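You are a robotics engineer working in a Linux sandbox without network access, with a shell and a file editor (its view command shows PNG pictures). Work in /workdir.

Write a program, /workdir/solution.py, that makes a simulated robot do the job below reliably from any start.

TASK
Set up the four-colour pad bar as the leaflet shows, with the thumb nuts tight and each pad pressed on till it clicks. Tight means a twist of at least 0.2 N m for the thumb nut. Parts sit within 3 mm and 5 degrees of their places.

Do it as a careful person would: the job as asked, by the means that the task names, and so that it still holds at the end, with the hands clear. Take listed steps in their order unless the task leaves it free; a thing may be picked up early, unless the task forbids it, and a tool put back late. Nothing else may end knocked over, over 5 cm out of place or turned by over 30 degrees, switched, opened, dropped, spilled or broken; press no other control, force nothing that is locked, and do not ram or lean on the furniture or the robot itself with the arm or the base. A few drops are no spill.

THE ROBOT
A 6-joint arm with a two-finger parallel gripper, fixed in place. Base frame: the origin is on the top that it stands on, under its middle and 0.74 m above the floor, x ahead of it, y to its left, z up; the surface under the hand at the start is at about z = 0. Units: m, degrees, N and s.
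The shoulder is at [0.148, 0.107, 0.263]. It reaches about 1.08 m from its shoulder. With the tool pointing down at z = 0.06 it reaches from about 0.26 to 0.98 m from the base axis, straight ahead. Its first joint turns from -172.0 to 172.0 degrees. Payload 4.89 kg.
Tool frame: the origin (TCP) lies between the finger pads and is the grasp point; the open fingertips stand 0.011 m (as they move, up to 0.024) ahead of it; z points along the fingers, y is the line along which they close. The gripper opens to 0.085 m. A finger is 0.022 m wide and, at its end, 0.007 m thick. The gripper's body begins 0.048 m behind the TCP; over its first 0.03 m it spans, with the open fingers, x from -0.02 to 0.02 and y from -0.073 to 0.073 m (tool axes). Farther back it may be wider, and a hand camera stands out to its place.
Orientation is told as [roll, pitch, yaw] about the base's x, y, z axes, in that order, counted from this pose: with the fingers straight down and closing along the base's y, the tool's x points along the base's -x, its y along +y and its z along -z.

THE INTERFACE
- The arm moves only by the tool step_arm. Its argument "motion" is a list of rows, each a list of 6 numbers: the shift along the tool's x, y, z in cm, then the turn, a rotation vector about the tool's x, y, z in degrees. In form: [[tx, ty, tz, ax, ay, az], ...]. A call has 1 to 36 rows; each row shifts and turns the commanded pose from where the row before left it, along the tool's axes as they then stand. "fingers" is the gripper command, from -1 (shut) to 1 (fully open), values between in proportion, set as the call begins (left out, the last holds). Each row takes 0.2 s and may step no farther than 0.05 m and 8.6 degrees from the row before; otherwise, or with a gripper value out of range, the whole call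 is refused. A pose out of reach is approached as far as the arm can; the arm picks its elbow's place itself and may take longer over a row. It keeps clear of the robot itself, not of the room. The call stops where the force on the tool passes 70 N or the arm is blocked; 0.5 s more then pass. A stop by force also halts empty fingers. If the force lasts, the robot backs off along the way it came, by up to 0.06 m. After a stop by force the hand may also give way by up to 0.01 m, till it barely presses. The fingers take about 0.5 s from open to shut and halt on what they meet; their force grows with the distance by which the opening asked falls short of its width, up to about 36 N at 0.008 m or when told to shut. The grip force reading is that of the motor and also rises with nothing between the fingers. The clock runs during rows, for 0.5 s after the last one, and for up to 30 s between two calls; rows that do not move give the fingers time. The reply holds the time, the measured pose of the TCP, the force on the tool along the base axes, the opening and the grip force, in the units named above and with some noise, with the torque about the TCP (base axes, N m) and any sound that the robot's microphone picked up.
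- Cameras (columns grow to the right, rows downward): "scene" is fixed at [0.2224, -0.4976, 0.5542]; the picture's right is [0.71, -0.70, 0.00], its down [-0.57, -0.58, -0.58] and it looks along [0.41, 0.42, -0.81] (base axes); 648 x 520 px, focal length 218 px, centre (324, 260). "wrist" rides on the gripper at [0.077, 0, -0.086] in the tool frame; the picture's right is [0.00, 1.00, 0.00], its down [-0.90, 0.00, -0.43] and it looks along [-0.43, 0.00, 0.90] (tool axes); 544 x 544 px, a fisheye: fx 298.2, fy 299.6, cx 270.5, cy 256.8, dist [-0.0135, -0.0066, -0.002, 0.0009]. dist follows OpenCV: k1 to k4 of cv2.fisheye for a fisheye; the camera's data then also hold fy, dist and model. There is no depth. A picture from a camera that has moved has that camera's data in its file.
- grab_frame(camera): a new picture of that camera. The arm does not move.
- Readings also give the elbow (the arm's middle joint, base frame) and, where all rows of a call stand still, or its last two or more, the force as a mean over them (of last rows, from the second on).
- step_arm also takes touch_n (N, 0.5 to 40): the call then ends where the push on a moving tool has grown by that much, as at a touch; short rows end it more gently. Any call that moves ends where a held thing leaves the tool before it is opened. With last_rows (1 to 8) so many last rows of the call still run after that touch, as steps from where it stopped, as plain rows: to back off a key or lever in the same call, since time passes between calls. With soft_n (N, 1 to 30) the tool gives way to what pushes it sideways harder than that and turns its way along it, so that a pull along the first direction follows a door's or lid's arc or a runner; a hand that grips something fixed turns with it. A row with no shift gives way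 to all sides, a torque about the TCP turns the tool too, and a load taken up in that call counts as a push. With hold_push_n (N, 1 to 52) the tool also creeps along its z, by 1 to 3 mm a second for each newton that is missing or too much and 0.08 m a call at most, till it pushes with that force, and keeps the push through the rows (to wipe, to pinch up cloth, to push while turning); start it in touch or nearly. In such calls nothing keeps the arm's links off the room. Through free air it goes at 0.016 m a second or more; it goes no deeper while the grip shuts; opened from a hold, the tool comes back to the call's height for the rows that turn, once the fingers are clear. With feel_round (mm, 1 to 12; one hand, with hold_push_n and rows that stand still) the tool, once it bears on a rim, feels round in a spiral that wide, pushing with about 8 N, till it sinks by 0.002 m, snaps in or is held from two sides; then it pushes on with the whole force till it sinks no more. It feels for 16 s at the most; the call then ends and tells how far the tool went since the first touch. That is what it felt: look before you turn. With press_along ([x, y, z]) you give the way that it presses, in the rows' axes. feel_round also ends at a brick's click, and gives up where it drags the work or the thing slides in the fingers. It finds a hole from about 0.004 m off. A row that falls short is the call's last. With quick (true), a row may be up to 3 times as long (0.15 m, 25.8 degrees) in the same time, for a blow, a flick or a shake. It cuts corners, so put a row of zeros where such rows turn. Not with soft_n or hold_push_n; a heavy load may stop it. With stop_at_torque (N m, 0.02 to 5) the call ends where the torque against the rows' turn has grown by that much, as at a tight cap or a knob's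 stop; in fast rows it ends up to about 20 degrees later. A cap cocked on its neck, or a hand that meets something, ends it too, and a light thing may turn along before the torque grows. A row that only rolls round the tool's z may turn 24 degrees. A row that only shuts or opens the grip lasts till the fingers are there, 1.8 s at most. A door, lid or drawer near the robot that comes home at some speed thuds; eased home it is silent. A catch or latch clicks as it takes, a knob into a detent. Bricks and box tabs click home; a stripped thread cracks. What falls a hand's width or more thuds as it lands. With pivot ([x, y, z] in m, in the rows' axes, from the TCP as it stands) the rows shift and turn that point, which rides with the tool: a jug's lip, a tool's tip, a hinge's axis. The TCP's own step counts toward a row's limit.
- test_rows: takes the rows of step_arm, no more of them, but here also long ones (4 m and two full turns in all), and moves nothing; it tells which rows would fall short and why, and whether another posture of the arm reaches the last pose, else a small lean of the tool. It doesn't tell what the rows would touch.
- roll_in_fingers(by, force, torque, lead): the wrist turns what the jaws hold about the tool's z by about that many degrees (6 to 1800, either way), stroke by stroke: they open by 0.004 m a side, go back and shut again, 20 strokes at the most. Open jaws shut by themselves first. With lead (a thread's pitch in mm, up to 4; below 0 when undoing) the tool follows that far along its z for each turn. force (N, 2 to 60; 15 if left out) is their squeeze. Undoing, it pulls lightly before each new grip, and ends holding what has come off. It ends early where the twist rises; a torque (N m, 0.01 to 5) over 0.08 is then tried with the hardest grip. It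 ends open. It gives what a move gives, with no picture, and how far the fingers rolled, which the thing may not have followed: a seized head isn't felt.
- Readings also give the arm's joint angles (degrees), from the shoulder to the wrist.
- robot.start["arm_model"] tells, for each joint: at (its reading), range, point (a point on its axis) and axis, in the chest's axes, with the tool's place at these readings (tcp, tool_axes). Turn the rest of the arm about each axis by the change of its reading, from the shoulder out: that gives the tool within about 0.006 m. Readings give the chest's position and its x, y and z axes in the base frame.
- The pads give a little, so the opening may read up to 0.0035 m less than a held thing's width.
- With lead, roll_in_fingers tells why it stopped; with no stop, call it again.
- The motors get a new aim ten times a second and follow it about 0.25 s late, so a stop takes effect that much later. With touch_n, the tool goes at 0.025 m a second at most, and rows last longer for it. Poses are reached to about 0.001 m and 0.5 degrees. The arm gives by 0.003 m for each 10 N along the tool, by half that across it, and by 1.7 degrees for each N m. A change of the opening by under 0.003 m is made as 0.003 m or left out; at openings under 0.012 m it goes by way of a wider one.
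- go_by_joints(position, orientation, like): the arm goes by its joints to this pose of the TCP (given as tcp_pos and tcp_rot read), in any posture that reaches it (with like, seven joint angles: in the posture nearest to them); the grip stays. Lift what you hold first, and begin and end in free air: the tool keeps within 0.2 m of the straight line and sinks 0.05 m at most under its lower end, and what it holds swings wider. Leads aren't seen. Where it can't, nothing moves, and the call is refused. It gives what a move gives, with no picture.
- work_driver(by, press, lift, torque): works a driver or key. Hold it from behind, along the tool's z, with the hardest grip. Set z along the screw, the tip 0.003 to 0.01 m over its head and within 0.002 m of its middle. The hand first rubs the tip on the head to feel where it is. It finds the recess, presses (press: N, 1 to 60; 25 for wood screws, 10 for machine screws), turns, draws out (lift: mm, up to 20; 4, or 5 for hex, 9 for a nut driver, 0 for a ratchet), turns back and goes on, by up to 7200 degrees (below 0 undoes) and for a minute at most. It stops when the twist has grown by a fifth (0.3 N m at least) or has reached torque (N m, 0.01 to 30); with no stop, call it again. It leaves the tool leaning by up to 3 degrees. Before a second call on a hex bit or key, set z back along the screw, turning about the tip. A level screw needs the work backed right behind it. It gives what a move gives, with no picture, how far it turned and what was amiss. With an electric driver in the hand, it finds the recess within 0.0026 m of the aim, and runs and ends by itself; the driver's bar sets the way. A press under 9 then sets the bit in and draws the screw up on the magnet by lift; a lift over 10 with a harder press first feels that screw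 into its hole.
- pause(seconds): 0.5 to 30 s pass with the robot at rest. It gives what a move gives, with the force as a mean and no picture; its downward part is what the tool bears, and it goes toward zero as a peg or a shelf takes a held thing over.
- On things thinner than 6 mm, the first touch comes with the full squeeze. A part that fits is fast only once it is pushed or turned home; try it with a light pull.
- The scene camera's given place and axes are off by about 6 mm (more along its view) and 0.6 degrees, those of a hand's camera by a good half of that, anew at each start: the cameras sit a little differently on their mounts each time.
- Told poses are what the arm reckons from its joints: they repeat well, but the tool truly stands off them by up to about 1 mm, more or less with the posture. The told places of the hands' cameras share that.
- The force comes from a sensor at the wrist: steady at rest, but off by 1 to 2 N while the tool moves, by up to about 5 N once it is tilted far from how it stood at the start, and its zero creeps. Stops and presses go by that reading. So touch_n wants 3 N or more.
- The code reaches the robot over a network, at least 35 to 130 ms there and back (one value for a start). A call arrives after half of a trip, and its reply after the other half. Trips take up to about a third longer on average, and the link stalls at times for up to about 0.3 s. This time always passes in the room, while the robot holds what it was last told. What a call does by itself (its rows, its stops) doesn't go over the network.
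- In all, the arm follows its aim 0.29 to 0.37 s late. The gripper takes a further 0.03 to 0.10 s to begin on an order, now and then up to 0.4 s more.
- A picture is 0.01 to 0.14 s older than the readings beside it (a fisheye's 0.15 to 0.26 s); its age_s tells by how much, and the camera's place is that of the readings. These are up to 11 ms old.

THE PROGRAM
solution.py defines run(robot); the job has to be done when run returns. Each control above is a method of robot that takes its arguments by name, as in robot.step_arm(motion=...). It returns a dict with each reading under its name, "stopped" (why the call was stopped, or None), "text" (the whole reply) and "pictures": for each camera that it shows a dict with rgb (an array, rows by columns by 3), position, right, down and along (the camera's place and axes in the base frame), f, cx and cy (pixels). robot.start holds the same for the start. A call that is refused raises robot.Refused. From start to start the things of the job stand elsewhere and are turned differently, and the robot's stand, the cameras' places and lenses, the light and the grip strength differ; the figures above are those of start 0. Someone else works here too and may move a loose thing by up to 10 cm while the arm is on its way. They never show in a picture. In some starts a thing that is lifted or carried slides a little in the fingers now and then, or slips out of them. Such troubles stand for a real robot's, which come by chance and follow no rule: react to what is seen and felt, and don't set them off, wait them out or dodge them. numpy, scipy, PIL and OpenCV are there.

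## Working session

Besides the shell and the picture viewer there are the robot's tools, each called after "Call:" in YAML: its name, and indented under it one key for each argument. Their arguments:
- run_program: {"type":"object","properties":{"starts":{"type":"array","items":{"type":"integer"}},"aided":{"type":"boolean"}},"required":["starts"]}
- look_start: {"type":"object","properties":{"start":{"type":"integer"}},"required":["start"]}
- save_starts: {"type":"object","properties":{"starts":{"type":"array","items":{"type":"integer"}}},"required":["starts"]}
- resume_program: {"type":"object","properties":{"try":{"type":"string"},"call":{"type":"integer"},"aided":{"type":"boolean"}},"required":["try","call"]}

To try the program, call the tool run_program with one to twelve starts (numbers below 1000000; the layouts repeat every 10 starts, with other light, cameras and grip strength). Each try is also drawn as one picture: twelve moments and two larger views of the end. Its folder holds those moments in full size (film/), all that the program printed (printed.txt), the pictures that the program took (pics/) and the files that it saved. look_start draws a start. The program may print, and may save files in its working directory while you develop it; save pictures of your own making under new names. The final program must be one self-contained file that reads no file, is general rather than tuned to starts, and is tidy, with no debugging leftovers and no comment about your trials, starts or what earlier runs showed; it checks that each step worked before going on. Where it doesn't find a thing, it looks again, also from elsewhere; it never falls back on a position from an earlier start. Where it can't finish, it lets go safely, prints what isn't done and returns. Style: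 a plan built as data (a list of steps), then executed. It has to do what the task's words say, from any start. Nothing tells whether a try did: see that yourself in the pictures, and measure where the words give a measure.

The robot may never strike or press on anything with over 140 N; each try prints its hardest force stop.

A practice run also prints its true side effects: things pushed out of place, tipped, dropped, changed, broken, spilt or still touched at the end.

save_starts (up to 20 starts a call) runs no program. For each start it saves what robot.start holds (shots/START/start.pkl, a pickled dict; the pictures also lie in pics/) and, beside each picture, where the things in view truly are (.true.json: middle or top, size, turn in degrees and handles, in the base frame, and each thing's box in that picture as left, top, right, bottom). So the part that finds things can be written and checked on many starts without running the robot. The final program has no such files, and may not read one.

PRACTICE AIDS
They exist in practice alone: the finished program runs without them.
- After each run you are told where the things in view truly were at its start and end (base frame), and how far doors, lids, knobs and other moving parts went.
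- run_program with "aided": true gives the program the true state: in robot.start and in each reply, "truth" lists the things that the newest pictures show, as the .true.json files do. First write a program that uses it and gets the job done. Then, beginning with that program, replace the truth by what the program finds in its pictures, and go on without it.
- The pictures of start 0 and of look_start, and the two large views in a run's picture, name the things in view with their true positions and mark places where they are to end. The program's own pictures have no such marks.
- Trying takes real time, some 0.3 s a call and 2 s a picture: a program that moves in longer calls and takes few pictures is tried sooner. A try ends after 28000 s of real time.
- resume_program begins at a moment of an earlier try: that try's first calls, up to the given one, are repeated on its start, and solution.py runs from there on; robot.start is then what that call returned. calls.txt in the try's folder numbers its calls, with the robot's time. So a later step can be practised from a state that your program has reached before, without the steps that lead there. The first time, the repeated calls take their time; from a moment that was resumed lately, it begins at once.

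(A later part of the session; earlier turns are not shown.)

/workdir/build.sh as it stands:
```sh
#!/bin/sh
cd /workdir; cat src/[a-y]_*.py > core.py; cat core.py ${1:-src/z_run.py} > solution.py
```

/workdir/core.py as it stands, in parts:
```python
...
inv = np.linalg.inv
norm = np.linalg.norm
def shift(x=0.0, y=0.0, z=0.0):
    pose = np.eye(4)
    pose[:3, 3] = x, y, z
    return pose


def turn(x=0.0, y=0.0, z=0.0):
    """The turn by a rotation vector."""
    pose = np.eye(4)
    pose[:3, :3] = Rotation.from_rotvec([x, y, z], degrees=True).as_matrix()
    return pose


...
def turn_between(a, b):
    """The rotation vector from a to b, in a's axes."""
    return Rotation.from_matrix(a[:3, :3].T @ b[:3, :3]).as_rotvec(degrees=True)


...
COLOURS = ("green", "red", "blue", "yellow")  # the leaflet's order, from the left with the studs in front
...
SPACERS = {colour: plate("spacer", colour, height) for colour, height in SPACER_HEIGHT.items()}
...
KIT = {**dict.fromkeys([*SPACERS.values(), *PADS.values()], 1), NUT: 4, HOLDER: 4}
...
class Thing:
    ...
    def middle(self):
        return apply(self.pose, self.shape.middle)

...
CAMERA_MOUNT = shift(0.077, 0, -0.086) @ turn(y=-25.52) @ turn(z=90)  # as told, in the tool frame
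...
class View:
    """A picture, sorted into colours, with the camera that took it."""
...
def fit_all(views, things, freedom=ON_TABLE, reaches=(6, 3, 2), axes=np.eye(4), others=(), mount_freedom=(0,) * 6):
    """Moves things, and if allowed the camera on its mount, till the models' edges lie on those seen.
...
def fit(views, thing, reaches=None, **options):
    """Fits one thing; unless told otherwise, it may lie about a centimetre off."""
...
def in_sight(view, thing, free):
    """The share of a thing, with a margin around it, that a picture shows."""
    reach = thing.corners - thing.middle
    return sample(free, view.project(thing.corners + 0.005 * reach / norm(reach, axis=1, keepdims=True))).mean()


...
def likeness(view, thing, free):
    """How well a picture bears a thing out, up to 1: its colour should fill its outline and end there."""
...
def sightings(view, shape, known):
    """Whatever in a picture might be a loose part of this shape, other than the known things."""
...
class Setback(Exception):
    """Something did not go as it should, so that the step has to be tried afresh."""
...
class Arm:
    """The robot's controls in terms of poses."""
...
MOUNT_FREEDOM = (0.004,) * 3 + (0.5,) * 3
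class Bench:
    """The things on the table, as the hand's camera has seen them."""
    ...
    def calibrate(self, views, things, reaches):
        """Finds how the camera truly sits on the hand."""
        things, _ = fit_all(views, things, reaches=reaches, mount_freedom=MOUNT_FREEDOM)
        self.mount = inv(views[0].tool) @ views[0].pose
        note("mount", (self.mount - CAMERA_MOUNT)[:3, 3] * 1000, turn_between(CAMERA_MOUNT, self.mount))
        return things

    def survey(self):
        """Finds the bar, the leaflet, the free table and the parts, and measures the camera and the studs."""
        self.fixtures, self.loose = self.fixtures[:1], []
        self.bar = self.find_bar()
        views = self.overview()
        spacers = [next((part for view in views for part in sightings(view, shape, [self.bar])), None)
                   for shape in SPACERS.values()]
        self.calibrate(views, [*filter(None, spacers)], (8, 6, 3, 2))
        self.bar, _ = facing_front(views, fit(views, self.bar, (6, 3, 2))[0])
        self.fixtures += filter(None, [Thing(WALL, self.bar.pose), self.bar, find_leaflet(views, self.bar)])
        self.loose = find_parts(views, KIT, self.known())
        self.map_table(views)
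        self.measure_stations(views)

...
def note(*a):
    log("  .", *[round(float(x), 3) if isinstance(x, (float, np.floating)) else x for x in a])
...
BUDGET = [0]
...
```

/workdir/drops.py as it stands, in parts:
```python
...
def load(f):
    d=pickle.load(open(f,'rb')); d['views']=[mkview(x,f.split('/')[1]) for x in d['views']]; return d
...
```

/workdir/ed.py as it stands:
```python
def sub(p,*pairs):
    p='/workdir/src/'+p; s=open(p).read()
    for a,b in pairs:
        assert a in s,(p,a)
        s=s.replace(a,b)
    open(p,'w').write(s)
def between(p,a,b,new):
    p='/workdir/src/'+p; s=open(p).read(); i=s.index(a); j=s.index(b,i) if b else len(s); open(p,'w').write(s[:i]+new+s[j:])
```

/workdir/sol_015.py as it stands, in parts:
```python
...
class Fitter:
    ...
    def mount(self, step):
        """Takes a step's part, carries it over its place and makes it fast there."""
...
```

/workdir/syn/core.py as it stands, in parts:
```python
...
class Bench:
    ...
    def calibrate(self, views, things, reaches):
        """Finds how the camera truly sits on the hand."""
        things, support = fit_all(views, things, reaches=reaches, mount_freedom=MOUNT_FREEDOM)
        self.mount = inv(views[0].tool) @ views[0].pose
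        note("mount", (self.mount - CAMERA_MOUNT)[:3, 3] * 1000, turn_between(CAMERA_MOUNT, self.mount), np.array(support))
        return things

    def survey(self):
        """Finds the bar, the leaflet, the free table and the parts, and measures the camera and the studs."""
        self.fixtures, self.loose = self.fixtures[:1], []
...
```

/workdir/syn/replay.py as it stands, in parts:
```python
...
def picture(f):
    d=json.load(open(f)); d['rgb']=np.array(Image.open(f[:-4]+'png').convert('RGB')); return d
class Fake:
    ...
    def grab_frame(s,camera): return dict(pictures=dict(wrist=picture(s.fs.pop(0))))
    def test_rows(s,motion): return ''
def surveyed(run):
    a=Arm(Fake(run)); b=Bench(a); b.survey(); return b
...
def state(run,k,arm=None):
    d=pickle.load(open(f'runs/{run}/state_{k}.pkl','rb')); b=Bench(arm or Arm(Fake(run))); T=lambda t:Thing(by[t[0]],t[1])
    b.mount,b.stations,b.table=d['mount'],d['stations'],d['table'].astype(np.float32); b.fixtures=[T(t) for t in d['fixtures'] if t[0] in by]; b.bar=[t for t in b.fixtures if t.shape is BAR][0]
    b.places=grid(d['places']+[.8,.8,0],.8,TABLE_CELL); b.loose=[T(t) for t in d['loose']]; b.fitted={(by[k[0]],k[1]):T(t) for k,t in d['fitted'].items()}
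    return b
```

```bash
cd /workdir; cat src/f_arm.py; cat w11.py
```

```text
# ---------------------------------------------------------------- the arm

SHOULDER = np.array([0.06, 0.0, 0.263])
SIDE_OFFSET, KNUCKLE_OFFSET, WRIST_BACK = 0.134, 0.100, 0.242
MOST_STRETCH, MOST_SPIN, LEAST_RADIUS = 0.803, 166.0, 0.27
FULL_OPENING, FREE_STEP, CARRYING_STEP = 0.085, 0.035, 0.024
STILL = [0.0] * 6
Posture = namedtuple("Posture", "spin stretch radius wrist knuckle side")


class Setback(Exception):
    """Something did not go as it should, so that the step has to be tried afresh."""


def pointing_down(position, facing):
    """The tool's pose with the fingers straight down and the camera toward a heading."""
    return shift(*position) @ turn(z=facing) @ turn(x=180)


def raised(pose, height):
    return shift(z=height) @ pose


def unspun(position, along):
    """The tool's pose with the last joint at zero, and the direction of the elbow's axis."""
    wrist = position - WRIST_BACK * along - SHOULDER
    side = toward(heading(wrist) + 90 - np.degrees(np.arcsin(min(SIDE_OFFSET / norm(wrist[:2]), 1))))
    return frame_at(position, side - along * (side @ along), along), side


def posture(tool):
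    """How the arm stands when the tool is at a pose."""
    zero, side = unspun(tool[:3, 3], tool[:3, 2])
    wrist, knuckle = apply(zero, [[0, 0, -WRIST_BACK], [KNUCKLE_OFFSET, 0, -WRIST_BACK]])
    spin = heading(zero[:3, :3].T @ tool[:3, 0])
    return Posture(spin, norm(knuckle - SIDE_OFFSET * side - SHOULDER), apart(wrist, SHOULDER), wrist, knuckle, side)


def in_reach(tool):
    stand = posture(tool)
    return abs(stand.spin) < MOST_SPIN and stand.stretch < MOST_STRETCH and stand.radius > LEAST_RADIUS


def within_reach(tool):
    """The nearest pose that the arm reaches, along the line from its base and about the tool's axis."""
    outward = toward(heading(tool[:3, 3] - SHOULDER))
    for _ in range(100):
        stand = posture(tool)
        if stand.radius > LEAST_RADIUS + 0.04 and stand.stretch < MOST_STRETCH - 0.005:
            break
        tool = shift(*outward * (0.01 if stand.radius < 0.5 else -0.01)) @ tool
    return tool @ turn(z=np.clip(stand.spin, 2 - MOST_SPIN, MOST_SPIN - 2) - stand.spin)


def way(start, goal, step=FREE_STEP, swing=7.0):
    """Poses from start to goal, evenly and gently, round the arm's base and without winding up its last joint."""
    spins = posture(start).spin, posture(goal).spin
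    rotation = turn_between(start, goal)
    direct = abs(spins[1] - spins[0]) < 45 and norm(rotation) < 45
    keep_off = min(apart(start[:3, 3], SHOULDER), apart(goal[:3, 3], SHOULDER), 0.4)

    def pose_at(share):
        position = (1 - share) * start[:3, 3] + share * goal[:3, 3]
        position += toward(heading(position - SHOULDER)) * max(keep_off - apart(position, SHOULDER), 0)
        if direct:
            return placed(start @ turn(*rotation * share), position)
        along = (1 - share) * start[:3, 2] + share * goal[:3, 2]
        return unspun(position, along / norm(along))[0] @ turn(z=(1 - share) * spins[0] + share * spins[1])

    shares = np.linspace(0, 1, 2 if apart(start[:3, 3], goal[:3, 3]) < 0.03 and direct else 25)
    poses = [pose_at(share) for share in shares]
    efforts = [max(norm(a[:3, 3] - b[:3, 3]) / step, norm(turn_between(a, b)) / swing) + 1e-9
               for a, b in zip(poses, poses[1:])]
    count = int(np.ceil(sum(efforts)))
    paces = np.cumsum([0.5] + [1.0] * (count - 1) + [0.5] if count > 1 else [1.0])
    return [pose_at(share) for share in np.interp(paces * sum(efforts) / paces[-1], np.cumsum([0] + efforts), shares)]


def way_through(start, goals, step=FREE_STEP):
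    return [pose for a, b in zip([start, *goals], goals) for pose in way(a, b, step)]


def rows_along(start, poses):
    return [np.r_[100 * (inv(a) @ b)[:3, 3], turn_between(a, b)].tolist() for a, b in zip([start] + poses, poses)]


class Arm:
    """The robot's controls in terms of poses."""

    def __init__(self, robot):
        self.robot, self.heard = robot, ""
        self.take(robot.start)
        self.pose, self.landings = self.reading, 0

    def take(self, reply):
        """Notes a reply's readings and gives the reason for which the call stopped, if it did."""
        self.reply, self.gap = reply, reply["finger_gap"]
        self.reading = shift(*reply["tcp_pos"])
        self.reading[:3, :3] = Rotation.from_euler("xyz", reply["tcp_rot"], degrees=True).as_matrix()
        self.reading = self.reading @ turn(y=180)
        self.force = np.array(reply.get("mean force", reply["wrist_force"]))
        self.heard += " ".join(line for line in reply["text"].splitlines() if line.startswith("heard"))
        return reply.get("stopped")

    def follow(self, poses, **options):
        """Runs through poses, in as many calls as it takes, and tells why it stopped, if it did.

        The arm lands a little beside its aim each time, so the aim is reckoned from the readings of several moves.
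        """
        rows, stop = rows_along(self.pose, poses) + [STILL] * 2, None
        for first in range(0, len(rows), 36):
            stop = self.take(self.robot.step_arm(motion=rows[first:first + 36], **options))
            trace(self, options)
            if stop:
                break
        aim = poses[-1]
        if stop or "hold_push_n" in options:
            aim, self.landings = raised(aim, self.reading[2, 3] - aim[2, 3]), 0
        off, swing = (inv(aim) @ self.reading)[:3, 3], turn_between(aim, self.reading)
        note("agree", off * 1000, swing) if norm(off) > 0.0015 or norm(swing) > 0.8 else None
        self.landings = 0 if norm(off) > 0.0015 or norm(swing) > 0.8 else min(self.landings + 1, 4)
        self.pose = aim @ shift(*off / (self.landings + 1)) @ turn(*swing / (self.landings + 1))
        return stop

    def go(self, *goals, step=FREE_STEP, **options):
        """Moves freely through some poses."""
        stop = self.follow(way_through(self.pose, goals, step), **options)
        miss = norm((self.pose - goals[-1])[:3, 3])
        if stop or miss > 0.01:
            raise Setback(stop or f"a move fell short by {miss:.3f} m")
        if miss > 0.001:
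            self.follow(way(self.pose, goals[-1]))

    def feel_down(self, height, force, step=0.004):
        """Lowers the tool by a height unless it meets something first; tells how much of the height is left."""
        goal = raised(self.pose, -height)
        self.follow(way(self.pose, goal, step), touch_n=force)
        return self.pose[2, 3] - goal[2, 3]

    def press(self, force, poses, **options):
        """Runs through poses while the tool pushes downward."""
        return self.follow(poses, hold_push_n=force, press_along=(-self.pose[2, :3]).tolist(), **options)

    def fingers(self, opening):
        self.follow([self.pose], fingers=finger_command(opening))

    def roll(self, **options):
        stop = self.take(self.robot.roll_in_fingers(**options))
        trace(self, {})
        self.pose, self.landings = self.reading, 0
        return stop

    def can_go(self, *goals):
        """Whether the arm gets through some poses without meeting the robot or the end of a joint."""
        poses = way_through(self.pose, goals)
        some = poses[::-(len(poses) // 36 + 1)][::-1]
        return "would fall short" not in self.robot.test_rows(motion=rows_along(self.pose, some))["text"]

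    def view(self, mount):
        return View(self.robot.grab_frame(camera="wrist")["pictures"]["wrist"], mount, self.gap)


def finger_command(opening):
    return float(np.clip(2 * opening / FULL_OPENING - 1, -1, 1))


@lru_cache
def hand_model(millimetres):
    """For an opening: points on the fingers and on the rest of the hand, and the whole as a shape."""
    solids = hand_solids(millimetres / 1000) + [box(0.075, 0.06, -0.13, -0.07, 0.0675), rod(0.046, -0.19, -0.08, n=8)]
    fingers = np.vstack([surface(solid, 0.004) for solid in solids[:2]])
    return fingers, np.vstack([surface(solid, 0.015) for solid in solids[2:]]), Shape("hand", solids)


def clearance(tool, opening, things, load=None):
    """How near the hand, the wrist and a load (a thing in the tool's frame) come to some things and the table."""
    fingers, rest, hand = hand_model(round(1000 * opening))
    stand = posture(tool)
    joints = np.array([stand.wrist, *(stand.knuckle + offset * stand.side for offset in (0, 0.03, -SIDE_OFFSET))])
    rest = apply(tool, rest)
    points = np.vstack([apply(tool, fingers), rest])
    if load:
        points = np.vstack([points, apply(tool @ load.pose, load.shape.skin)])
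    gaps = [0.05, rest[:, 2].min() - 0.003, joints[:, 2].min() - 0.07]
    for thing in things:
        if apart(thing.middle, tool[:3, 3]) < thing.shape.radius + 0.15 + 0.3 * norm(tool[:2, 2]):
            gaps.append(thing.distance(points))
        gaps.append(thing.distance(joints, 0.12) - 0.07)
        if thing.shape is BAR:
            gaps.append(Thing(hand, tool).distance(apply(thing.pose, BAR_TIPS)) - 0.004)
    return min(gaps)
from replay import *
import core
b=state('030_start30',0)
print(b.bar.pose.round(3),[(t.shape.name,apply(inv(b.bar.pose),t.pose[:3,3]).round(3),round(heading((inv(b.bar.pose)@t.pose)[:,0]))) for t in b.fixtures])
fs=[f for f in sorted(glob.glob('runs/030_start30/pics/*_wrist.json')) if 'true' not in f][2:8]
views=[View(picture(f),b.mount) for f in fs]
ims=[]
for v in views[:3]+views[4:5]:
    im=np.zeros(v.rgb.shape,np.uint8)
    for n,c in dict(table=(90,130,150),steel=(200,200,200),green=(0,255,0),red=(0,0,255),blue=(255,0,0),brass=(0,140,255),yellow=(0,255,255)).items(): im[v.colours[n]>0]=c
    im[v.without(b.known()[:2])==0]//=3
    ims.append(im)
from montage import mont
cv2.imwrite('v/a.png',mont(ims,4))
```

```bash
cd /workdir; export OMP_NUM_THREADS=1 OPENBLAS_NUM_THREADS=1; cat > w12.py <<'EOF'
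from replay import *
import core,sys
run=sys.argv[1]
b=state(run,0)
fs=[f for f in sorted(glob.glob(f'runs/{run}/pics/*_wrist.json')) if 'true' not in f]
print([f[-14:-11] for f in fs[:22]])
final=b.mount
def go(mode):
    views=[View(picture(f),CAMERA_MOUNT if mode!='final' else final) for f in fs[2:8]]
    bar=b.bar
    sp=[next((part for view in views for part in sightings(view, shape, [bar])), None) for shape in SPACERS.values()]
    print(mode,[s and s.middle.round(3) for s in sp])
    if mode!='final':
        th,sup=fit_all(views,[*filter(None,sp)],reaches=(8,6,3,2),mount_freedom=MOUNT_FREEDOM)
        m=inv(views[0].tool)@views[0].pose
        print((m-CAMERA_MOUNT)[:3,3]*1000,turn_between(CAMERA_MOUNT,m),sup)
    known=b.known()[:2]
    for shape in KIT:
        for i,v in enumerate(views):
            for p in sightings(v,shape,known):
                w=[o for o in views if in_sight(o,p,o.open)>0.85]
                q,s=fit(w,p,reaches=(4,2))
                print(shape.name,i,p.middle.round(3),round(s,2),np.round([likeness(o,q,o.open) for o in w],2))
go('cal')
EOF
python w12.py 030_start30
```

```text
['000', '003', '007', '010', '014', '018', '021', '025', '030', '033', '036', '040', '044', '047', '050', '054', '058', '061', '065', '069', '073', '076']
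cal [array([ 0.35, -0.17,  0.  ]), array([ 0.18, -0.32,  0.01]), array([ 0.2 , -0.19,  0.01]), array([ 0.28, -0.26,  0.01])]
[-0.28  2.67 -0.12] [-0.16  0.33 -0.19] [np.float64(0.5851449275362319), np.float64(0.653781512605042), np.float64(0.7561475409836066), np.float64(0.6261980830670927)]
green spacer 0 [ 0.35 -0.17  0.  ] 0.55 [1.   1.   0.36 0.46 0.2 ]
green spacer 1 [ 0.35 -0.17  0.  ] 0.56 [1.   1.   0.36 0.46 0.2 ]
green spacer 4 [ 0.37 -0.16  0.  ] 0.65 [0.2  0.26 1.   1.   1.  ]
green spacer 5 [ 0.37 -0.17  0.  ] 0.65 [0.2  0.26 1.   1.   1.  ]
red spacer 0 [ 0.18 -0.33  0.01] 0.66 [1.   1.   0.3  0.26]
red spacer 1 [ 0.18 -0.33  0.01] 0.66 [1.   1.   0.3  0.26]
red spacer 4 [ 0.2  -0.32  0.01] 0.66 [0.28 0.32 1.   1.  ]
red spacer 5 [ 0.2  -0.32  0.01] 0.66 [0.28 0.32 1.   1.  ]
blue spacer 0 [ 0.2  -0.19  0.01] 0.8 [1.   1.   0.72 0.69]
blue spacer 1 [ 0.2  -0.19  0.01] 0.79 [1.   1.   0.72 0.69]
blue spacer 4 [ 0.22 -0.19  0.01] 0.75 [0.68 0.68 0.98 1.  ]
blue spacer 5 [ 0.22 -0.19  0.01] 0.75 [0.67 0.68 0.98 1.  ]
yellow spacer 0 [ 0.28 -0.26  0.01] 0.62 [1.   1.   0.72 0.52 0.35]
yellow spacer 1 [ 0.28 -0.26  0.01] 0.62 [1.   1.   0.72 0.52 0.34]
yellow spacer 4 [ 0.3  -0.25  0.01] 0.64 [0.38 0.36 0.98 1.   0.99]
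yellow spacer 5 [ 0.3  -0.25  0.01] 0.64 [0.38 0.36 0.98 1.   0.99]
green pad 0 [ 0.46 -0.33  0.02] 0.59 [ 1.    1.    1.    0.28  0.16 -0.12]
green pad 1 [ 0.46 -0.33  0.02] 0.59 [ 1.    1.    1.    0.29  0.16 -0.12]
green pad 2 [ 0.47 -0.34  0.03] 0.32 [ 0.59  0.79  0.96  0.29  0.07 -0.  ]
green pad 3 [ 0.48 -0.32  0.02] 0.35 [0.43 0.29 0.12 1.   0.6 ]
green pad 4 [ 0.48 -0.32  0.02] 0.54 [0.23 0.43 0.42 1.   1.   1.  ]
green pad 5 [ 0.48 -0.32  0.02] 0.55 [0.23 0.43 0.41 1.   1.   1.  ]
red pad 0 [ 0.3  -0.63  0.02] 0.53 [1.   1.   1.   0.29 0.21 0.3 ]
red pad 1 [ 0.3  -0.63  0.02] 0.53 [1.   1.   1.   0.27 0.22 0.28]
red pad 2 [ 0.3  -0.63  0.02] 0.54 [1.   1.   1.   0.28 0.21 0.29]
red pad 3 [ 0.32 -0.62  0.02] 0.58 [0.3  0.28 0.37 1.   1.   1.  ]
red pad 4 [ 0.32 -0.62  0.02] 0.6 [0.29 0.28 0.36 1.   1.   1.  ]
red pad 5 [ 0.32 -0.62  0.02] 0.6 [0.3  0.28 0.36 1.   1.   1.  ]
blue pad 0 [ 0.24 -0.55  0.03] 0.54 [1.   1.   1.   0.3  0.23 0.22]
blue pad 1 [ 0.24 -0.55  0.03] 0.54 [1.   0.99 1.   0.32 0.24 0.22]
blue pad 1 [ 0.24 -0.19  0.02] 0.44 [0.63 0.81 0.61 0.55]
blue pad 2 [ 0.24 -0.55  0.03] 0.55 [1.   1.   1.   0.3  0.24 0.22]
blue pad 3 [ 0.26 -0.54  0.03] 0.58 [0.21 0.28 0.35 1.   1.   1.  ]
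blue pad 4 [ 0.26 -0.54  0.03] 0.59 [0.21 0.29 0.34 0.99 1.   1.  ]
blue pad 5 [ 0.26 -0.54  0.03] 0.59 [0.21 0.29 0.35 0.99 1.   1.  ]
yellow pad 0 [ 0.56 -0.58  0.02] 0.6 [1.   1.   1.   0.3  0.36 0.45]
yellow pad 1 [ 0.56 -0.58  0.02] 0.58 [1.   1.   1.   0.28 0.36 0.45]
yellow pad 2 [ 0.56 -0.58  0.02] 0.57 [1.   1.   1.   0.29 0.37 0.45]
yellow pad 2 [ 0.37 -0.55  0.02] 0.32 [-0.12  0.15  0.81  0.29 -0.05 -0.07]
yellow pad 3 [ 0.58 -0.57  0.02] 0.58 [0.32 0.26 0.21 1.   1.   1.  ]
yellow pad 4 [ 0.58 -0.58  0.02] 0.61 [0.26 0.22 1.   1.   1.  ]
yellow pad 5 [ 0.58 -0.58  0.02] 0.62 [0.25 0.22 1.   1.   1.  ]
nut 0 [ 0.35 -0.54  0.01] 0.68 [ 1.    1.    1.    0.05 -0.1  -0.03]
nut 0 [ 0.43 -0.56  0.01] 0.64 [ 1.    0.22  1.   -0.01 -0.01  0.04]
nut 0 [ 0.51 -0.39  0.01] 0.61 [ 1.    1.    1.    0.   -0.04 -0.06]
nut 0 [ 0.41 -0.61  0.01] 0.63 [ 1.    1.    1.   -0.09 -0.02  0.06]
nut 1 [ 0.41 -0.61  0.01] 0.63 [ 1.    1.    1.   -0.09 -0.    0.08]
nut 1 [ 0.35 -0.54  0.01] 0.67 [ 1.    1.    1.    0.04 -0.1  -0.01]
nut 1 [ 0.51 -0.39  0.01] 0.59 [ 1.    1.    1.   -0.04 -0.03 -0.07]
nut 2 [ 0.41 -0.61  0.01] 0.62 [ 1.    1.    1.   -0.09 -0.01  0.08]
nut 2 [ 0.35 -0.54  0.01] 0.66 [ 1.    1.    1.    0.05 -0.09 -0.02]
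nut 2 [ 0.43 -0.55  0.01] 0.65 [ 1.    0.23  1.    0.03 -0.02  0.04]
nut 2 [ 0.51 -0.39  0.01] 0.61 [ 1.    1.    1.    0.03 -0.05 -0.05]
nut 3 [ 0.37 -0.53  0.01] 0.6 [ 0.06 -0.02 -0.05  1.    0.66  1.  ]
nut 3 [ 0.53 -0.38  0.01] 0.56 [0.06 0.06 0.02 1.   1.   1.  ]
nut 3 [ 0.44 -0.55  0.01] 0.62 [ 0.07 -0.1  -0.02  1.    1.    1.  ]
nut 4 [ 0.43 -0.6   0.01] 0.59 [ 0.1   0.   -0.03  0.16  1.    1.  ]
nut 4 [ 0.53 -0.38  0.01] 0.57 [0.06 0.05 0.02 1.   1.   1.  ]
nut 4 [ 0.44 -0.55  0.01] 0.63 [ 0.07 -0.09 -0.02  1.    1.    1.  ]
nut 5 [ 0.37 -0.53  0.01] 0.6 [ 0.03 -0.01 -0.05  1.    0.68  1.  ]
nut 5 [ 0.53 -0.38  0.01] 0.58 [0.06 0.07 0.03 1.   1.   1.  ]
nut 5 [ 0.44 -0.55  0.01] 0.65 [ 0.09 -0.1  -0.02  1.    1.    1.  ]
nut 5 [ 0.42 -0.6   0.01] 0.59 [ 0.11 -0.01 -0.03  0.14  1.    1.  ]
holder 1 [ 0.69 -0.45  0.01] 0.77 [1.   1.   0.25 0.3 ]
holder 1 [ 0.69 -0.65  0.01] 0.69 [0.97 1.   0.54 0.57]
holder 1 [ 0.72 -0.8   0.01] 0.69 [1.   1.   0.23 0.44]
holder 1 [ 0.58 -0.76  0.01] 0.71 [1.   1.   0.57 0.74]
holder 2 [ 0.69 -0.65  0.01] 0.69 [0.97 1.   0.54 0.57]
holder 2 [ 0.72 -0.8   0.01] 0.69 [1.   1.   0.23 0.44]
holder 2 [ 0.58 -0.76  0.01] 0.7 [1.   1.   0.57 0.74]
holder 2 [ 0.69 -0.45  0.01] 0.77 [1.   1.   0.25 0.3 ]
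holder 3 [ 0.71 -0.64  0.01] 0.68 [0.66 0.51 1.   0.97]
holder 3 [ 0.73 -0.79  0.01] 0.65 [0.56 0.24 0.99 1.  ]
holder 3 [ 0.59 -0.75  0.01] 0.72 [0.7  0.57 1.   0.99]
holder 3 [ 0.71 -0.44  0.01] 0.74 [0.17 0.99 1.  ]
holder 4 [ 0.71 -0.64  0.01] 0.68 [0.66 0.51 1.   0.97]
holder 4 [ 0.73 -0.79  0.01] 0.65 [0.56 0.24 0.99 1.  ]
holder 4 [ 0.59 -0.75  0.01] 0.72 [0.7  0.57 1.   0.99]
```

```bash
cd /workdir; export OMP_NUM_THREADS=1 OPENBLAS_NUM_THREADS=1; sed -i "s/^go('cal')/go(sys.argv[2])/" w12.py; python w12.py 030_start30 final | grep "spacer\|red pad\|final"; head -40 runs/030_start30/calls.txt | cut -c1-200; for k in 007 010 014 018 021 025; do python -c "
import json;d=json.load(open('runs/030_start30/pics/${k}_wrist.json'));print({k:v for k,v in d.items() if k in ('position','along','age_s','right')})"; done; cat runs/030_start30/printed.txt | tail -30 | cut -c1-400
```

```text
final [array([ 0.35, -0.17,  0.  ]), array([ 0.18, -0.33,  0.01]), array([ 0.2 , -0.19,  0.01]), array([ 0.28, -0.26,  0.01])]
green spacer 0 [ 0.35 -0.17  0.  ] 0.59 [1.   1.   0.43 0.31]
green spacer 1 [ 0.35 -0.17  0.  ] 0.59 [1.   1.   0.43 0.31]
green spacer 5 [ 0.37 -0.17  0.  ] 0.52 [0.25 0.36 1.   1.  ]
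red spacer 0 [ 0.18 -0.33  0.01] 0.63 [1.   1.   0.34 0.33]
red spacer 1 [ 0.18 -0.33  0.01] 0.64 [1.   1.   0.34 0.33]
red spacer 4 [ 0.2  -0.32  0.01] 0.62 [0.33 0.41 1.   1.  ]
red spacer 5 [ 0.2  -0.32  0.01] 0.63 [0.33 0.41 1.   1.  ]
blue spacer 0 [ 0.2  -0.19  0.01] 0.75 [1.   1.   0.74 0.7 ]
blue spacer 1 [ 0.2  -0.19  0.01] 0.74 [1.   1.   0.74 0.7 ]
blue spacer 4 [ 0.22 -0.19  0.01] 0.75 [0.69 0.7  1.   1.  ]
blue spacer 5 [ 0.22 -0.19  0.01] 0.74 [0.69 0.7  1.   1.  ]
yellow spacer 0 [ 0.28 -0.26  0.01] 0.56 [1.   1.   0.75 0.52 0.39]
yellow spacer 1 [ 0.28 -0.26  0.01] 0.55 [1.   1.   0.75 0.52 0.39]
yellow spacer 4 [ 0.3  -0.25  0.01] 0.62 [0.38 0.43 0.99 1.   1.  ]
yellow spacer 5 [ 0.3  -0.25  0.01] 0.62 [0.38 0.43 0.99 1.   1.  ]
red pad 0 [ 0.3  -0.63  0.02] 0.57 [1.   1.   1.   0.35 0.28 0.39]
red pad 1 [ 0.3  -0.63  0.02] 0.58 [1.   1.   1.   0.35 0.3  0.38]
red pad 2 [ 0.3  -0.63  0.02] 0.56 [1.   1.   1.   0.35 0.3  0.39]
red pad 3 [ 0.32 -0.62  0.02] 0.6 [0.36 0.35 0.47 1.   1.   1.  ]
red pad 4 [ 0.32 -0.62  0.02] 0.59 [0.37 0.35 0.47 1.   1.   1.  ]
red pad 5 [ 0.32 -0.62  0.02] 0.6 [0.36 0.33 0.47 1.   1.   1.  ]
1 0.7 s test_rows
2 3.9 s step_arm
3 3.9 s grab_frame
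4 4.6 s test_rows
5 8.6 s step_arm
6 8.7 s grab_frame
7 8.8 s test_rows
8 11.8 s step_arm
9 11.8 s grab_frame
10 11.9 s test_rows
11 14.9 s step_arm
12 15.0 s grab_frame
13 15.2 s test_rows
14 21.7 s step_arm
15 21.8 s grab_frame
16 21.9 s test_rows
17 24.9 s step_arm
18 25.0 s grab_frame
19 25.1 s test_rows
20 28.1 s step_arm
21 28.1 s grab_frame
22 54.3 s test_rows
23 62.2 s step_arm
24 62.4 s grab_frame
25 62.5 s test_rows
26 64.5 s step_arm
27 64.5 s grab_frame
28 64.7 s test_rows
29 66.6 s step_arm
30 66.7 s grab_frame
31 66.9 s test_rows
32 68.8 s step_arm
33 68.9 s grab_frame
34 69.2 s test_rows
35 75.7 s step_arm
36 75.8 s grab_frame
37 76.0 s test_rows
38 78.0 s step_arm
39 78.0 s grab_frame
40 78.2 s test_rows
{'position': [0.2491, -0.2262, 0.4155], 'right': [0.7017, -0.7125, 0.0016], 'along': [-0.3057, -0.3032, -0.9025], 'age_s': 0.193}
{'position': [0.437, -0.4189, 0.4156], 'right': [0.7019, -0.7122, 0.0011], 'along': [-0.3058, -0.3027, -0.9027], 'age_s': 0.19}
{'position': [0.626, -0.6126, 0.4159], 'right': [0.7019, -0.7123, 0.0016], 'along': [-0.3058, -0.3034, -0.9025], 'age_s': 0.188}
{'position': [0.516, -0.7202, 0.4159], 'right': [-0.6952, 0.7188, 0.0017], 'along': [0.3099, 0.3018, -0.9016], 'age_s': 0.173}
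{'position': [0.3274, -0.5272, 0.4157], 'right': [-0.6952, 0.7188, 0.0015], 'along': [0.3099, 0.3017, -0.9016], 'age_s': 0.19}
{'position': [0.139, -0.3334, 0.4162], 'right': [-0.7016, 0.7126, -0.0009], 'along': [0.304, 0.2981, -0.9049], 'age_s': 0.178}
Stopped, because can't multiply sequence by non-int of type 'numpy.bool'. Not done: the spacer of the green station, the spacer of the red station, the spacer of the blue station, the spacer of the yellow station, the holder of the green station, the holder of the red station, the holder of the blue station, the holder of the yellow station, the nut of the green station, the nut of the red station
```

```bash
cd /workdir; export OMP_NUM_THREADS=1 OPENBLAS_NUM_THREADS=1; for r in runs/02[4-7]* runs/030*; do echo -n "$r "; grep "mount" $r/log.txt | head -2 | tr -d '\n'; echo; done; cat > w13.py <<'EOF'
from replay import *
import core,sys
for run in sys.argv[1:]:
    b=state(run,0)
    fs=[f for f in sorted(glob.glob(f'runs/{run}/pics/*_wrist.json')) if 'true' not in f]
    for reaches in ((8,6,3,2),(24,16,12,8,6,3,2)):
        views=[View(picture(f),CAMERA_MOUNT) for f in fs[2:8]]
        sp=[next((part for view in views for part in sightings(view, shape, [b.bar])), None) for shape in SPACERS.values()]
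        th,sup=fit_all(views,[*filter(None,sp)],reaches=reaches,mount_freedom=MOUNT_FREEDOM)
        m=inv(views[0].tool)@views[0].pose
        print(run,reaches[0],(m-CAMERA_MOUNT)[:3,3]*1000,turn_between(CAMERA_MOUNT,m),np.round(sup,2))
EOF
python w13.py 030_start30 030_start33 030_start38 030_start40 030_start42 030_start45 030_start47 030_start49
```

```text
runs/024_start0 
runs/025_start0 
runs/026_start13   . mount [ 1.23  1.95 -3.21] [ 0.14 -0.07 -0.33] [0.96 0.99 0.94 0.97]  . mount [ 1.52  1.25 -2.48] [ 0.1  -0.02 -0.32] [0.9  0.97 0.98 0.98 0.96 0.98 0.94 0.97 0.96]
runs/026_start21   . mount [-1.    1.85  2.17] [-0.11  0.2   0.26] [0.97 0.98 0.98 0.99]  . mount [-0.52  1.34  2.6 ] [-0.17  0.23  0.28] [0.91 0.96 0.98 0.98 0.98 0.99 0.98 0.95 0.96]
runs/026_start24   . mount [-4.82  2.61 -0.43] [-0.05  0.07 -0.24] [0.92 0.98 0.93 0.93]  . mount [-3.65  1.94 -0.66] [-0.18  0.12 -0.24] [0.88 0.93 0.97 0.96 0.96 0.96 0.95 0.91 0.96]
runs/026_start3   . mount [-0.8   2.93  4.3 ] [-0.14  0.16 -0.33] [0.91 0.98 0.92 0.87]  . mount [-0.51  2.34  5.22] [-0.19  0.21 -0.35] [0.85 0.88 0.96 0.93 0.87 0.88 0.91 0.88 0.91]
runs/026_start8   . mount [-0.25  2.78  3.68] [ 0.29 -0.1   0.34] [0.98 0.94 0.9  0.97]  . mount [0.36 1.83 4.37] [ 0.21 -0.02  0.33] [0.88 0.96 0.96 0.9  0.97 0.99 0.91 0.96 0.96]
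runs/026_start9   . mount [ 3.2   0.94 -5.58] [-0.07  0.02 -0.05] [0.89 0.94 0.91 0.92]  . mount [ 3.82  0.19 -4.93] [-0.14  0.08 -0.05] [0.89 0.88 0.94 0.92 0.97 0.95 0.96 0.93 0.95]
runs/027_start22   . mount [ 3.13  1.46 -3.37] [ 0.2  -0.18 -0.28] [0.98 0.99 0.94 0.97]  . mount [ 3.53  0.47 -2.53] [ 0.15 -0.1  -0.25] [0.92 0.98 0.99 0.97 0.98 1.   0.98 0.96 0.98]
runs/027_start25   . mount [-0.45 -0.37 -0.62] [ 0.11 -0.07 -0.06] [0.98 0.99 1.   0.97]  . mount [ 0.33 -1.02  0.43] [-0.   -0.03 -0.04] [0.91 0.99 0.98 0.99 0.95 0.99 0.96 0.98 0.97]
runs/027_start26   . mount [0.68 0.23 0.77] [-0.21  0.22 -0.04] [0.95 0.98 0.99 0.96]  . mount [ 1.28 -0.2   1.51] [-0.3   0.25 -0.03] [0.93 0.97 0.97 0.99 0.96 0.98 0.95 0.94 0.97]
runs/027_start27   . mount [-1.93  1.86 -0.29] [-0.02 -0.45 -0.2 ] [0.99 0.98 0.98 0.96]  . mount [-1.48  1.07  0.12] [-0.07 -0.38 -0.25] [0.92 0.98 0.98 0.99 0.97 0.97 0.95 0.97 0.97]
runs/027_start31   . mount [-5.71  3.09  4.81] [-0.11 -0.27  0.11] [0.96 0.98 0.99 0.99]  . mount [-5.11  2.53  5.1 ] [-0.19 -0.23  0.12] [0.9  0.96 0.98 0.99 0.99 1.   0.97 0.95 0.93]
runs/027_start34   . mount [-2.2  -2.01  3.09] [-0.26 -0.05  0.09] [0.98 0.99 0.97 0.98]  . mount [-1.62 -2.46  3.02] [-0.32 -0.01  0.1 ] [0.93 0.97 0.99 0.98 0.99 1.   0.96 0.97 0.98]
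runs/027_start39   . mount [-2.49 -1.28  2.55] [ 0.11 -0.18  0.07] [0.99 0.98 0.98 0.99]  . mount [-2.54 -1.56  3.55] [ 0.09 -0.18  0.15] [0.84 0.99 0.97 0.97 0.96 0.89 0.88 0.95 0.86]
runs/030_start30   . mount [-0.28  2.67 -0.12] [-0.16  0.33 -0.19]  . mount [-1.54  2.85  1.54] [ 0.12  0.34 -0.18]
runs/030_start33   . mount [-0.1   2.   -4.45] [ 0.41  0.22 -0.09]  . mount [ 0.41  1.3  -3.68] [ 0.34  0.28 -0.06]
runs/030_start38   . mount [ 0.35 -0.33  1.14] [-0.    0.23 -0.06]  . mount [ 0.73 -0.82  1.42] [-0.04  0.26 -0.03]
runs/030_start40   . mount [-0.56  5.32  1.87] [-0.15 -0.25 -0.23]  . mount [0.01 4.94 2.66] [-0.22 -0.22 -0.25]
runs/030_start42   . mount [ 0.32  5.39 -2.47] [-0.25 -0.16 -0.03]  . mount [ 0.91  4.83 -1.77] [-0.33 -0.1  -0.02]
runs/030_start45   . mount [-6.12  0.81  5.51] [-0.08 -0.1   0.18]  . mount [-5.85 -0.03  7.14] [-0.14 -0.05  0.26]
runs/030_start47   . mount [ 2.44  2.94 -1.48] [ 0.19  0.11 -0.11]  . mount [ 3.13  2.15 -0.55] [ 0.09  0.18 -0.11]
runs/030_start49   . mount [0.1  1.61 1.35] [ 0.32  0.33 -0.08]  . mount [0.83 0.82 2.26] [ 0.21  0.39 -0.05]
030_start30 8 [-0.28  2.67 -0.12] [-0.16  0.33 -0.19] [0.59 0.65 0.76 0.63]
030_start30 24 [5.28 6.9  0.4 ] [ 0.16  0.27 -0.23] [0.94 0.96 0.96 0.94]
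030_start33 8 [-0.09  2.   -4.45] [ 0.41  0.23 -0.09] [0.99 0.99 0.94 0.96]
030_start33 24 [-0.09  1.99 -4.45] [ 0.41  0.23 -0.09] [0.99 0.99 0.94 0.96]
030_start38 8 [ 0.35 -0.33  1.13] [-0.    0.23 -0.06] [0.98 0.98 0.94 0.98]
030_start38 24 [ 0.34 -0.33  1.13] [-0.    0.23 -0.06] [0.98 0.98 0.94 0.97]
030_start40 8 [-0.56  5.32  1.87] [-0.15 -0.25 -0.23] [0.96 0.95 0.97 0.95]
030_start40 24 [-0.54  5.32  1.87] [-0.15 -0.25 -0.23] [0.96 0.95 0.97 0.95]
030_start42 8 [ 0.31  5.39 -2.48] [-0.25 -0.16 -0.03] [0.97 0.99 0.95 0.97]
030_start42 24 [ 0.31  5.4  -2.48] [-0.25 -0.16 -0.03] [0.97 0.99 0.95 0.97]
030_start45 8 [-6.12  0.81  5.51] [-0.08 -0.1   0.18] [0.98 0.99 0.99 0.96]
030_start45 24 [-6.11  0.81  5.51] [-0.08 -0.1   0.18] [0.98 0.99 0.99 0.96]
030_start47 8 [ 2.44  2.94 -1.48] [ 0.19  0.11 -0.11] [0.97 0.97 0.97 0.96]
030_start47 24 [ 2.43  2.94 -1.48] [ 0.19  0.11 -0.11] [0.97 0.97 0.97 0.96]
030_start49 8 [0.1  1.61 1.35] [ 0.32  0.33 -0.08] [0.97 0.99 0.98 0.98]
030_start49 24 [0.11 1.61 1.35] [ 0.32  0.33 -0.08] [0.97 0.99 0.98 0.98]
```

```bash
cd /workdir; export OMP_NUM_THREADS=1 OPENBLAS_NUM_THREADS=1; python - <<'EOF'
from ed import *
sub('g_bench',
('''        things, _ = fit_all(views, things, reaches=reaches, mount_freedom=MOUNT_FREEDOM)
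        self.mount = inv(views[0].tool) @ views[0].pose
        note("mount", (self.mount - CAMERA_MOUNT)[:3, 3] * 1000, turn_between(CAMERA_MOUNT, self.mount))
        return things
''','''        things, support = fit_all(views, things, reaches=reaches, mount_freedom=MOUNT_FREEDOM)
        self.mount = inv(views[0].tool) @ views[0].pose
        note("mount", (self.mount - CAMERA_MOUNT)[:3, 3] * 1000, turn_between(CAMERA_MOUNT, self.mount), np.array(support))
        if max(support, default=0) < 0.8:
            raise Setback("the pictures do not agree on how the camera sits")
        return things
'''),
('(8, 6, 3, 2))\n','(28, 20, 14, 10, 8, 6, 3, 2))\n'),
('fit(views, self.bar, (6, 3, 2))[0]','fit(views, self.bar, (8, 8, 6, 3, 2))[0]'))
EOF
sed -i "s/def test_rows(s,motion): return ''/def test_rows(s,motion): return dict(text='')/" replay.py; ./build.sh
cat > w14.py <<'EOF'
from replay import *
import core,sys
core.note=lambda *a:None; core.trace=lambda *a:None
rng=np.random.default_rng(int(sys.argv[1]))
for run in sys.argv[2:]:
    base=surveyed(run); print(run,'base',len(base.loose),(base.mount-CAMERA_MOUNT)[:3,3]*1000,turn_between(CAMERA_MOUNT,base.mount),flush=True)
    for k in range(3):
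        a=Arm(Fake(run)); b=Bench(a); d=rng.normal(0,.007,3); r=rng.normal(0,.6,3)
        b.mount=base.mount@shift(*d)@turn(*r); core.BUDGET[0]=0
        try:
            b.survey()
            print('  ',d*1000,r,len(b.loose),'mount',(b.mount-base.mount)[:3,3]*1000,turn_between(base.mount,b.mount),'stations',max(norm((b.stations[c]-base.stations[c])[:3,3])*1000 for c in COLOURS).round(2),flush=True)
        except Setback as e: print('  ',d*1000,r,'SETBACK',e,flush=True)
EOF
(timeout 560 python w14.py 1 030_start30 030_start33 030_start38 > a1.txt 2>&1 & timeout 560 python w14.py 2 030_start45 030_start47 030_start49 > a2.txt 2>&1; wait); cat a1.txt a2.txt
```

```text
030_start30 base 8 [-1.53  2.86  1.55] [ 0.12  0.34 -0.18]
   [2.42 5.75 2.31] [-0.78  0.54  0.27] 2 mount [-12.36   4.38  -0.14] [-0.1   0.01 -0.08] stations 248.15
   [-3.76  4.07  2.55] [0.18 0.02 0.33] 5 mount [-3.89 -0.3  -0.3 ] [ 0.02 -0.05 -0.02] stations 3.87
   [-5.16 -1.14 -3.37] [ 0.36  0.02 -0.18] 16 mount [ 7.87  1.52 -1.25] [-0.02  0.13  0.06] stations 8.27
030_start33 base 16 [ 0.4   1.3  -3.68] [ 0.34  0.28 -0.06]
   [-5.47 -1.8   0.06] [-0.17  0.78  0.6 ] 16 mount [ 0. -0.  0.] [-0. -0.  0.] stations 0.0
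   [-18.98 -13.22  -1.22] [-0.25  0.13  0.13] 4 mount [ 10.37 -17.33  -0.12] [ 0.03 -0.05  0.03] stations 21.67
   [14.82 -7.78 -2.64] [1.23 0.39 0.4 ] 6 mount [16.63 12.51  0.55] [0.08 0.02 0.05] stations 21.23
030_start38 base 16 [ 0.73 -0.82  1.43] [-0.04  0.26 -0.03]
   [ -3.6  -11.54   1.17] [ 0.07 -0.74 -0.41] 1 mount [ 9.85 -8.95  0.58] [ 0.12 -0.01  0.02] stations 13.66
   [-0.5  -6.61 -0.69] [ 0.06  0.02 -0.3 ] 7 mount [8.29 0.6  0.21] [ 0.04 -0.05 -0.01] stations 8.51
   [4.16 6.24 2.25] [-0.49  0.44 -0.3 ] 8 mount [-10.64   2.87   0.11] [ 0.16 -0.09 -0.04] stations 10.59
030_start45 base 16 [-5.85 -0.03  7.14] [-0.14 -0.05  0.26]
   [ 1.32 -3.66 -2.89] [-1.46  1.08  0.69] 4 mount [-5.37  8.87  0.9 ] [0.01 0.17 0.14] stations 11.06
   [-2.28  5.42  1.97] [-0.33  0.59 -0.19] 16 mount [-3.14  2.27  0.31] [-0.03 -0.12 -0.08] stations 3.98
   [-2.3  -5.55  3.18] [-0.06  0.33 -0.36] 16 mount [ 0.  0. -0.] [-0. -0.  0.] stations 0.0
030_start47 base 16 [ 3.13  2.15 -0.55] [ 0.09  0.18 -0.11]
   [ 0.89 -6.25  5.89] [0.11 0.2  0.25] 16 mount [ 0. -0.  0.] [-0.  0.  0.] stations 0.0
   [-7.08  5.48 14.4 ] [-0.98 -1.04 -0.9 ] 6 mount [-11.44 -17.31   0.38] [-0.13  0.1  -0.09] stations 21.1
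   [5.89 0.9  7.55] [0.43 0.13 0.17] 16 mount [ 0. -0.  0.] [-0.  0.  0.] stations 0.0
030_start49 base 16 [0.83 0.83 2.26] [ 0.21  0.39 -0.05]
   [-1.19  6.08 -7.91] [-0.25  0.15  1.08] 16 mount [-0.  0.  0.] [ 0. -0. -0.] stations 0.0
   [-5.35 -7.55 -3.94] [ 0.58 -0.14  0.79] 9 mount [ 6.56 -3.48 -0.18] [ 0.02 -0.08 -0.08] stations 7.67
   [-13.11   7.9    7.24] [-0.85  0.09  0.73] 5 mount [-15.15 -10.52   0.33] [-0.08  0.02  0.01] stations 18.69Traceback (most recent call last):
  File "<stdin>", line 2, in <module>
  File "/workdir/ed.py", line 2, in sub
    p='/workdir/src/'+p; s=open(p).read()
                           ~~~~^^^
FileNotFoundError: [Errno 2] No such file or directory: '/workdir/src/g_bench'
```

```bash
cd /workdir; export OMP_NUM_THREADS=1 OPENBLAS_NUM_THREADS=1; python - <<'EOF'
from ed import *
sub('g_bench.py',
('''        things, _ = fit_all(views, things, reaches=reaches, mount_freedom=MOUNT_FREEDOM)
        self.mount = inv(views[0].tool) @ views[0].pose
        note("mount", (self.mount - CAMERA_MOUNT)[:3, 3] * 1000, turn_between(CAMERA_MOUNT, self.mount))
        return things
''','''        things, support = fit_all(views, things, reaches=reaches, mount_freedom=MOUNT_FREEDOM)
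        self.mount = inv(views[0].tool) @ views[0].pose
        note("mount", (self.mount - CAMERA_MOUNT)[:3, 3] * 1000, turn_between(CAMERA_MOUNT, self.mount), np.array(support))
        if max(support, default=0) < 0.8:
            raise Setback("the pictures do not agree on how the camera sits")
        return things
'''),
('(8, 6, 3, 2))\n','(28, 20, 14, 10, 8, 6, 3, 2))\n'),
('fit(views, self.bar, (6, 3, 2))[0]','fit(views, self.bar, (8, 8, 6, 3, 2))[0]'))
EOF
./build.sh && (timeout 560 python w14.py 1 030_start30 030_start33 030_start38 > a1.txt 2>&1 & timeout 560 python w14.py 2 030_start45 030_start47 030_start49 > a2.txt 2>&1; wait); cat a1.txt a2.txt
```

```text
030_start30 base 16 [5.63 6.04 0.96] [ 0.13  0.34 -0.22]
   [2.42 5.75 2.31] [-0.78  0.54  0.27] 16 mount [ 0. -0.  0.] [-0.  0.  0.] stations 0.0
   [-3.76  4.07  2.55] [0.18 0.02 0.33] 16 mount [ 0. -0. -0.] [-0.  0.  0.] stations 0.0
   [-5.16 -1.14 -3.37] [ 0.36  0.02 -0.18] 16 mount [ 0. -0.  0.] [-0.  0.  0.] stations 0.0
030_start33 base 16 [ 0.4   1.3  -3.68] [ 0.34  0.28 -0.06]
   [-5.47 -1.8   0.06] [-0.17  0.78  0.6 ] 16 mount [0. 0. 0.] [-0. -0.  0.] stations 0.0
   [-18.98 -13.22  -1.22] [-0.25  0.13  0.13] 16 mount [0. 0. 0.] [-0. -0.  0.] stations 0.0
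   [14.82 -7.78 -2.64] [1.23 0.39 0.4 ] 16 mount [ 0.  0. -0.] [-0. -0.  0.] stations 0.0
030_start38 base 16 [ 0.73 -0.82  1.42] [-0.04  0.26 -0.03]
   [ -3.6  -11.54   1.17] [ 0.07 -0.74 -0.41] 16 mount [-0. -0. -0.] [ 0. -0.  0.] stations 0.0
   [-0.5  -6.61 -0.69] [ 0.06  0.02 -0.3 ] 16 mount [-0. -0. -0.] [0. 0. 0.] stations 0.0
   [4.16 6.24 2.25] [-0.49  0.44 -0.3 ] 16 mount [-0. -0. -0.] [ 0. -0.  0.] stations 0.0
030_start45 base 16 [-5.85 -0.03  7.14] [-0.14 -0.05  0.26]
   [ 1.32 -3.66 -2.89] [-1.46  1.08  0.69] 16 mount [ 0. -0.  0.] [-0.  0.  0.] stations 0.0
   [-2.28  5.42  1.97] [-0.33  0.59 -0.19] 16 mount [-0.  0.  0.] [ 0. -0.  0.] stations 0.0
   [-2.3  -5.55  3.18] [-0.06  0.33 -0.36] 16 mount [ 0.  0. -0.] [-0. -0. -0.] stations 0.01
030_start47 base 16 [ 3.13  2.15 -0.55] [ 0.09  0.18 -0.11]
   [ 0.89 -6.25  5.89] [0.11 0.2  0.25] 16 mount [ 0. -0.  0.] [-0.  0.  0.] stations 0.0
   [-7.08  5.48 14.4 ] [-0.98 -1.04 -0.9 ] 16 mount [-0.  0. -0.] [ 0. -0.  0.] stations 0.0
   [5.89 0.9  7.55] [0.43 0.13 0.17] 16 mount [ 0. -0.  0.] [-0.  0.  0.] stations 0.0
030_start49 base 16 [0.83 0.83 2.26] [ 0.21  0.39 -0.05]
   [-1.19  6.08 -7.91] [-0.25  0.15  1.08] 16 mount [-0. -0.  0.] [ 0.  0. -0.] stations 0.0
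   [-5.35 -7.55 -3.94] [ 0.58 -0.14  0.79] 16 mount [ 0.01 -0.    0.  ] [-0.  0. -0.] stations 0.0
   [-13.11   7.9    7.24] [-0.85  0.09  0.73] 16 mount [-0.  0. -0.] [ 0. -0. -0.] stations 0.0
```

```bash
cd /workdir; export OMP_NUM_THREADS=1 OPENBLAS_NUM_THREADS=1; ./build.sh; timeout 500 python w9.py "[26,40,29]" 2>&1 | tail -15
```

```text
26 ok 8 [] 9
40 ok 5 [] 8
29 ok 4 [] 6
```

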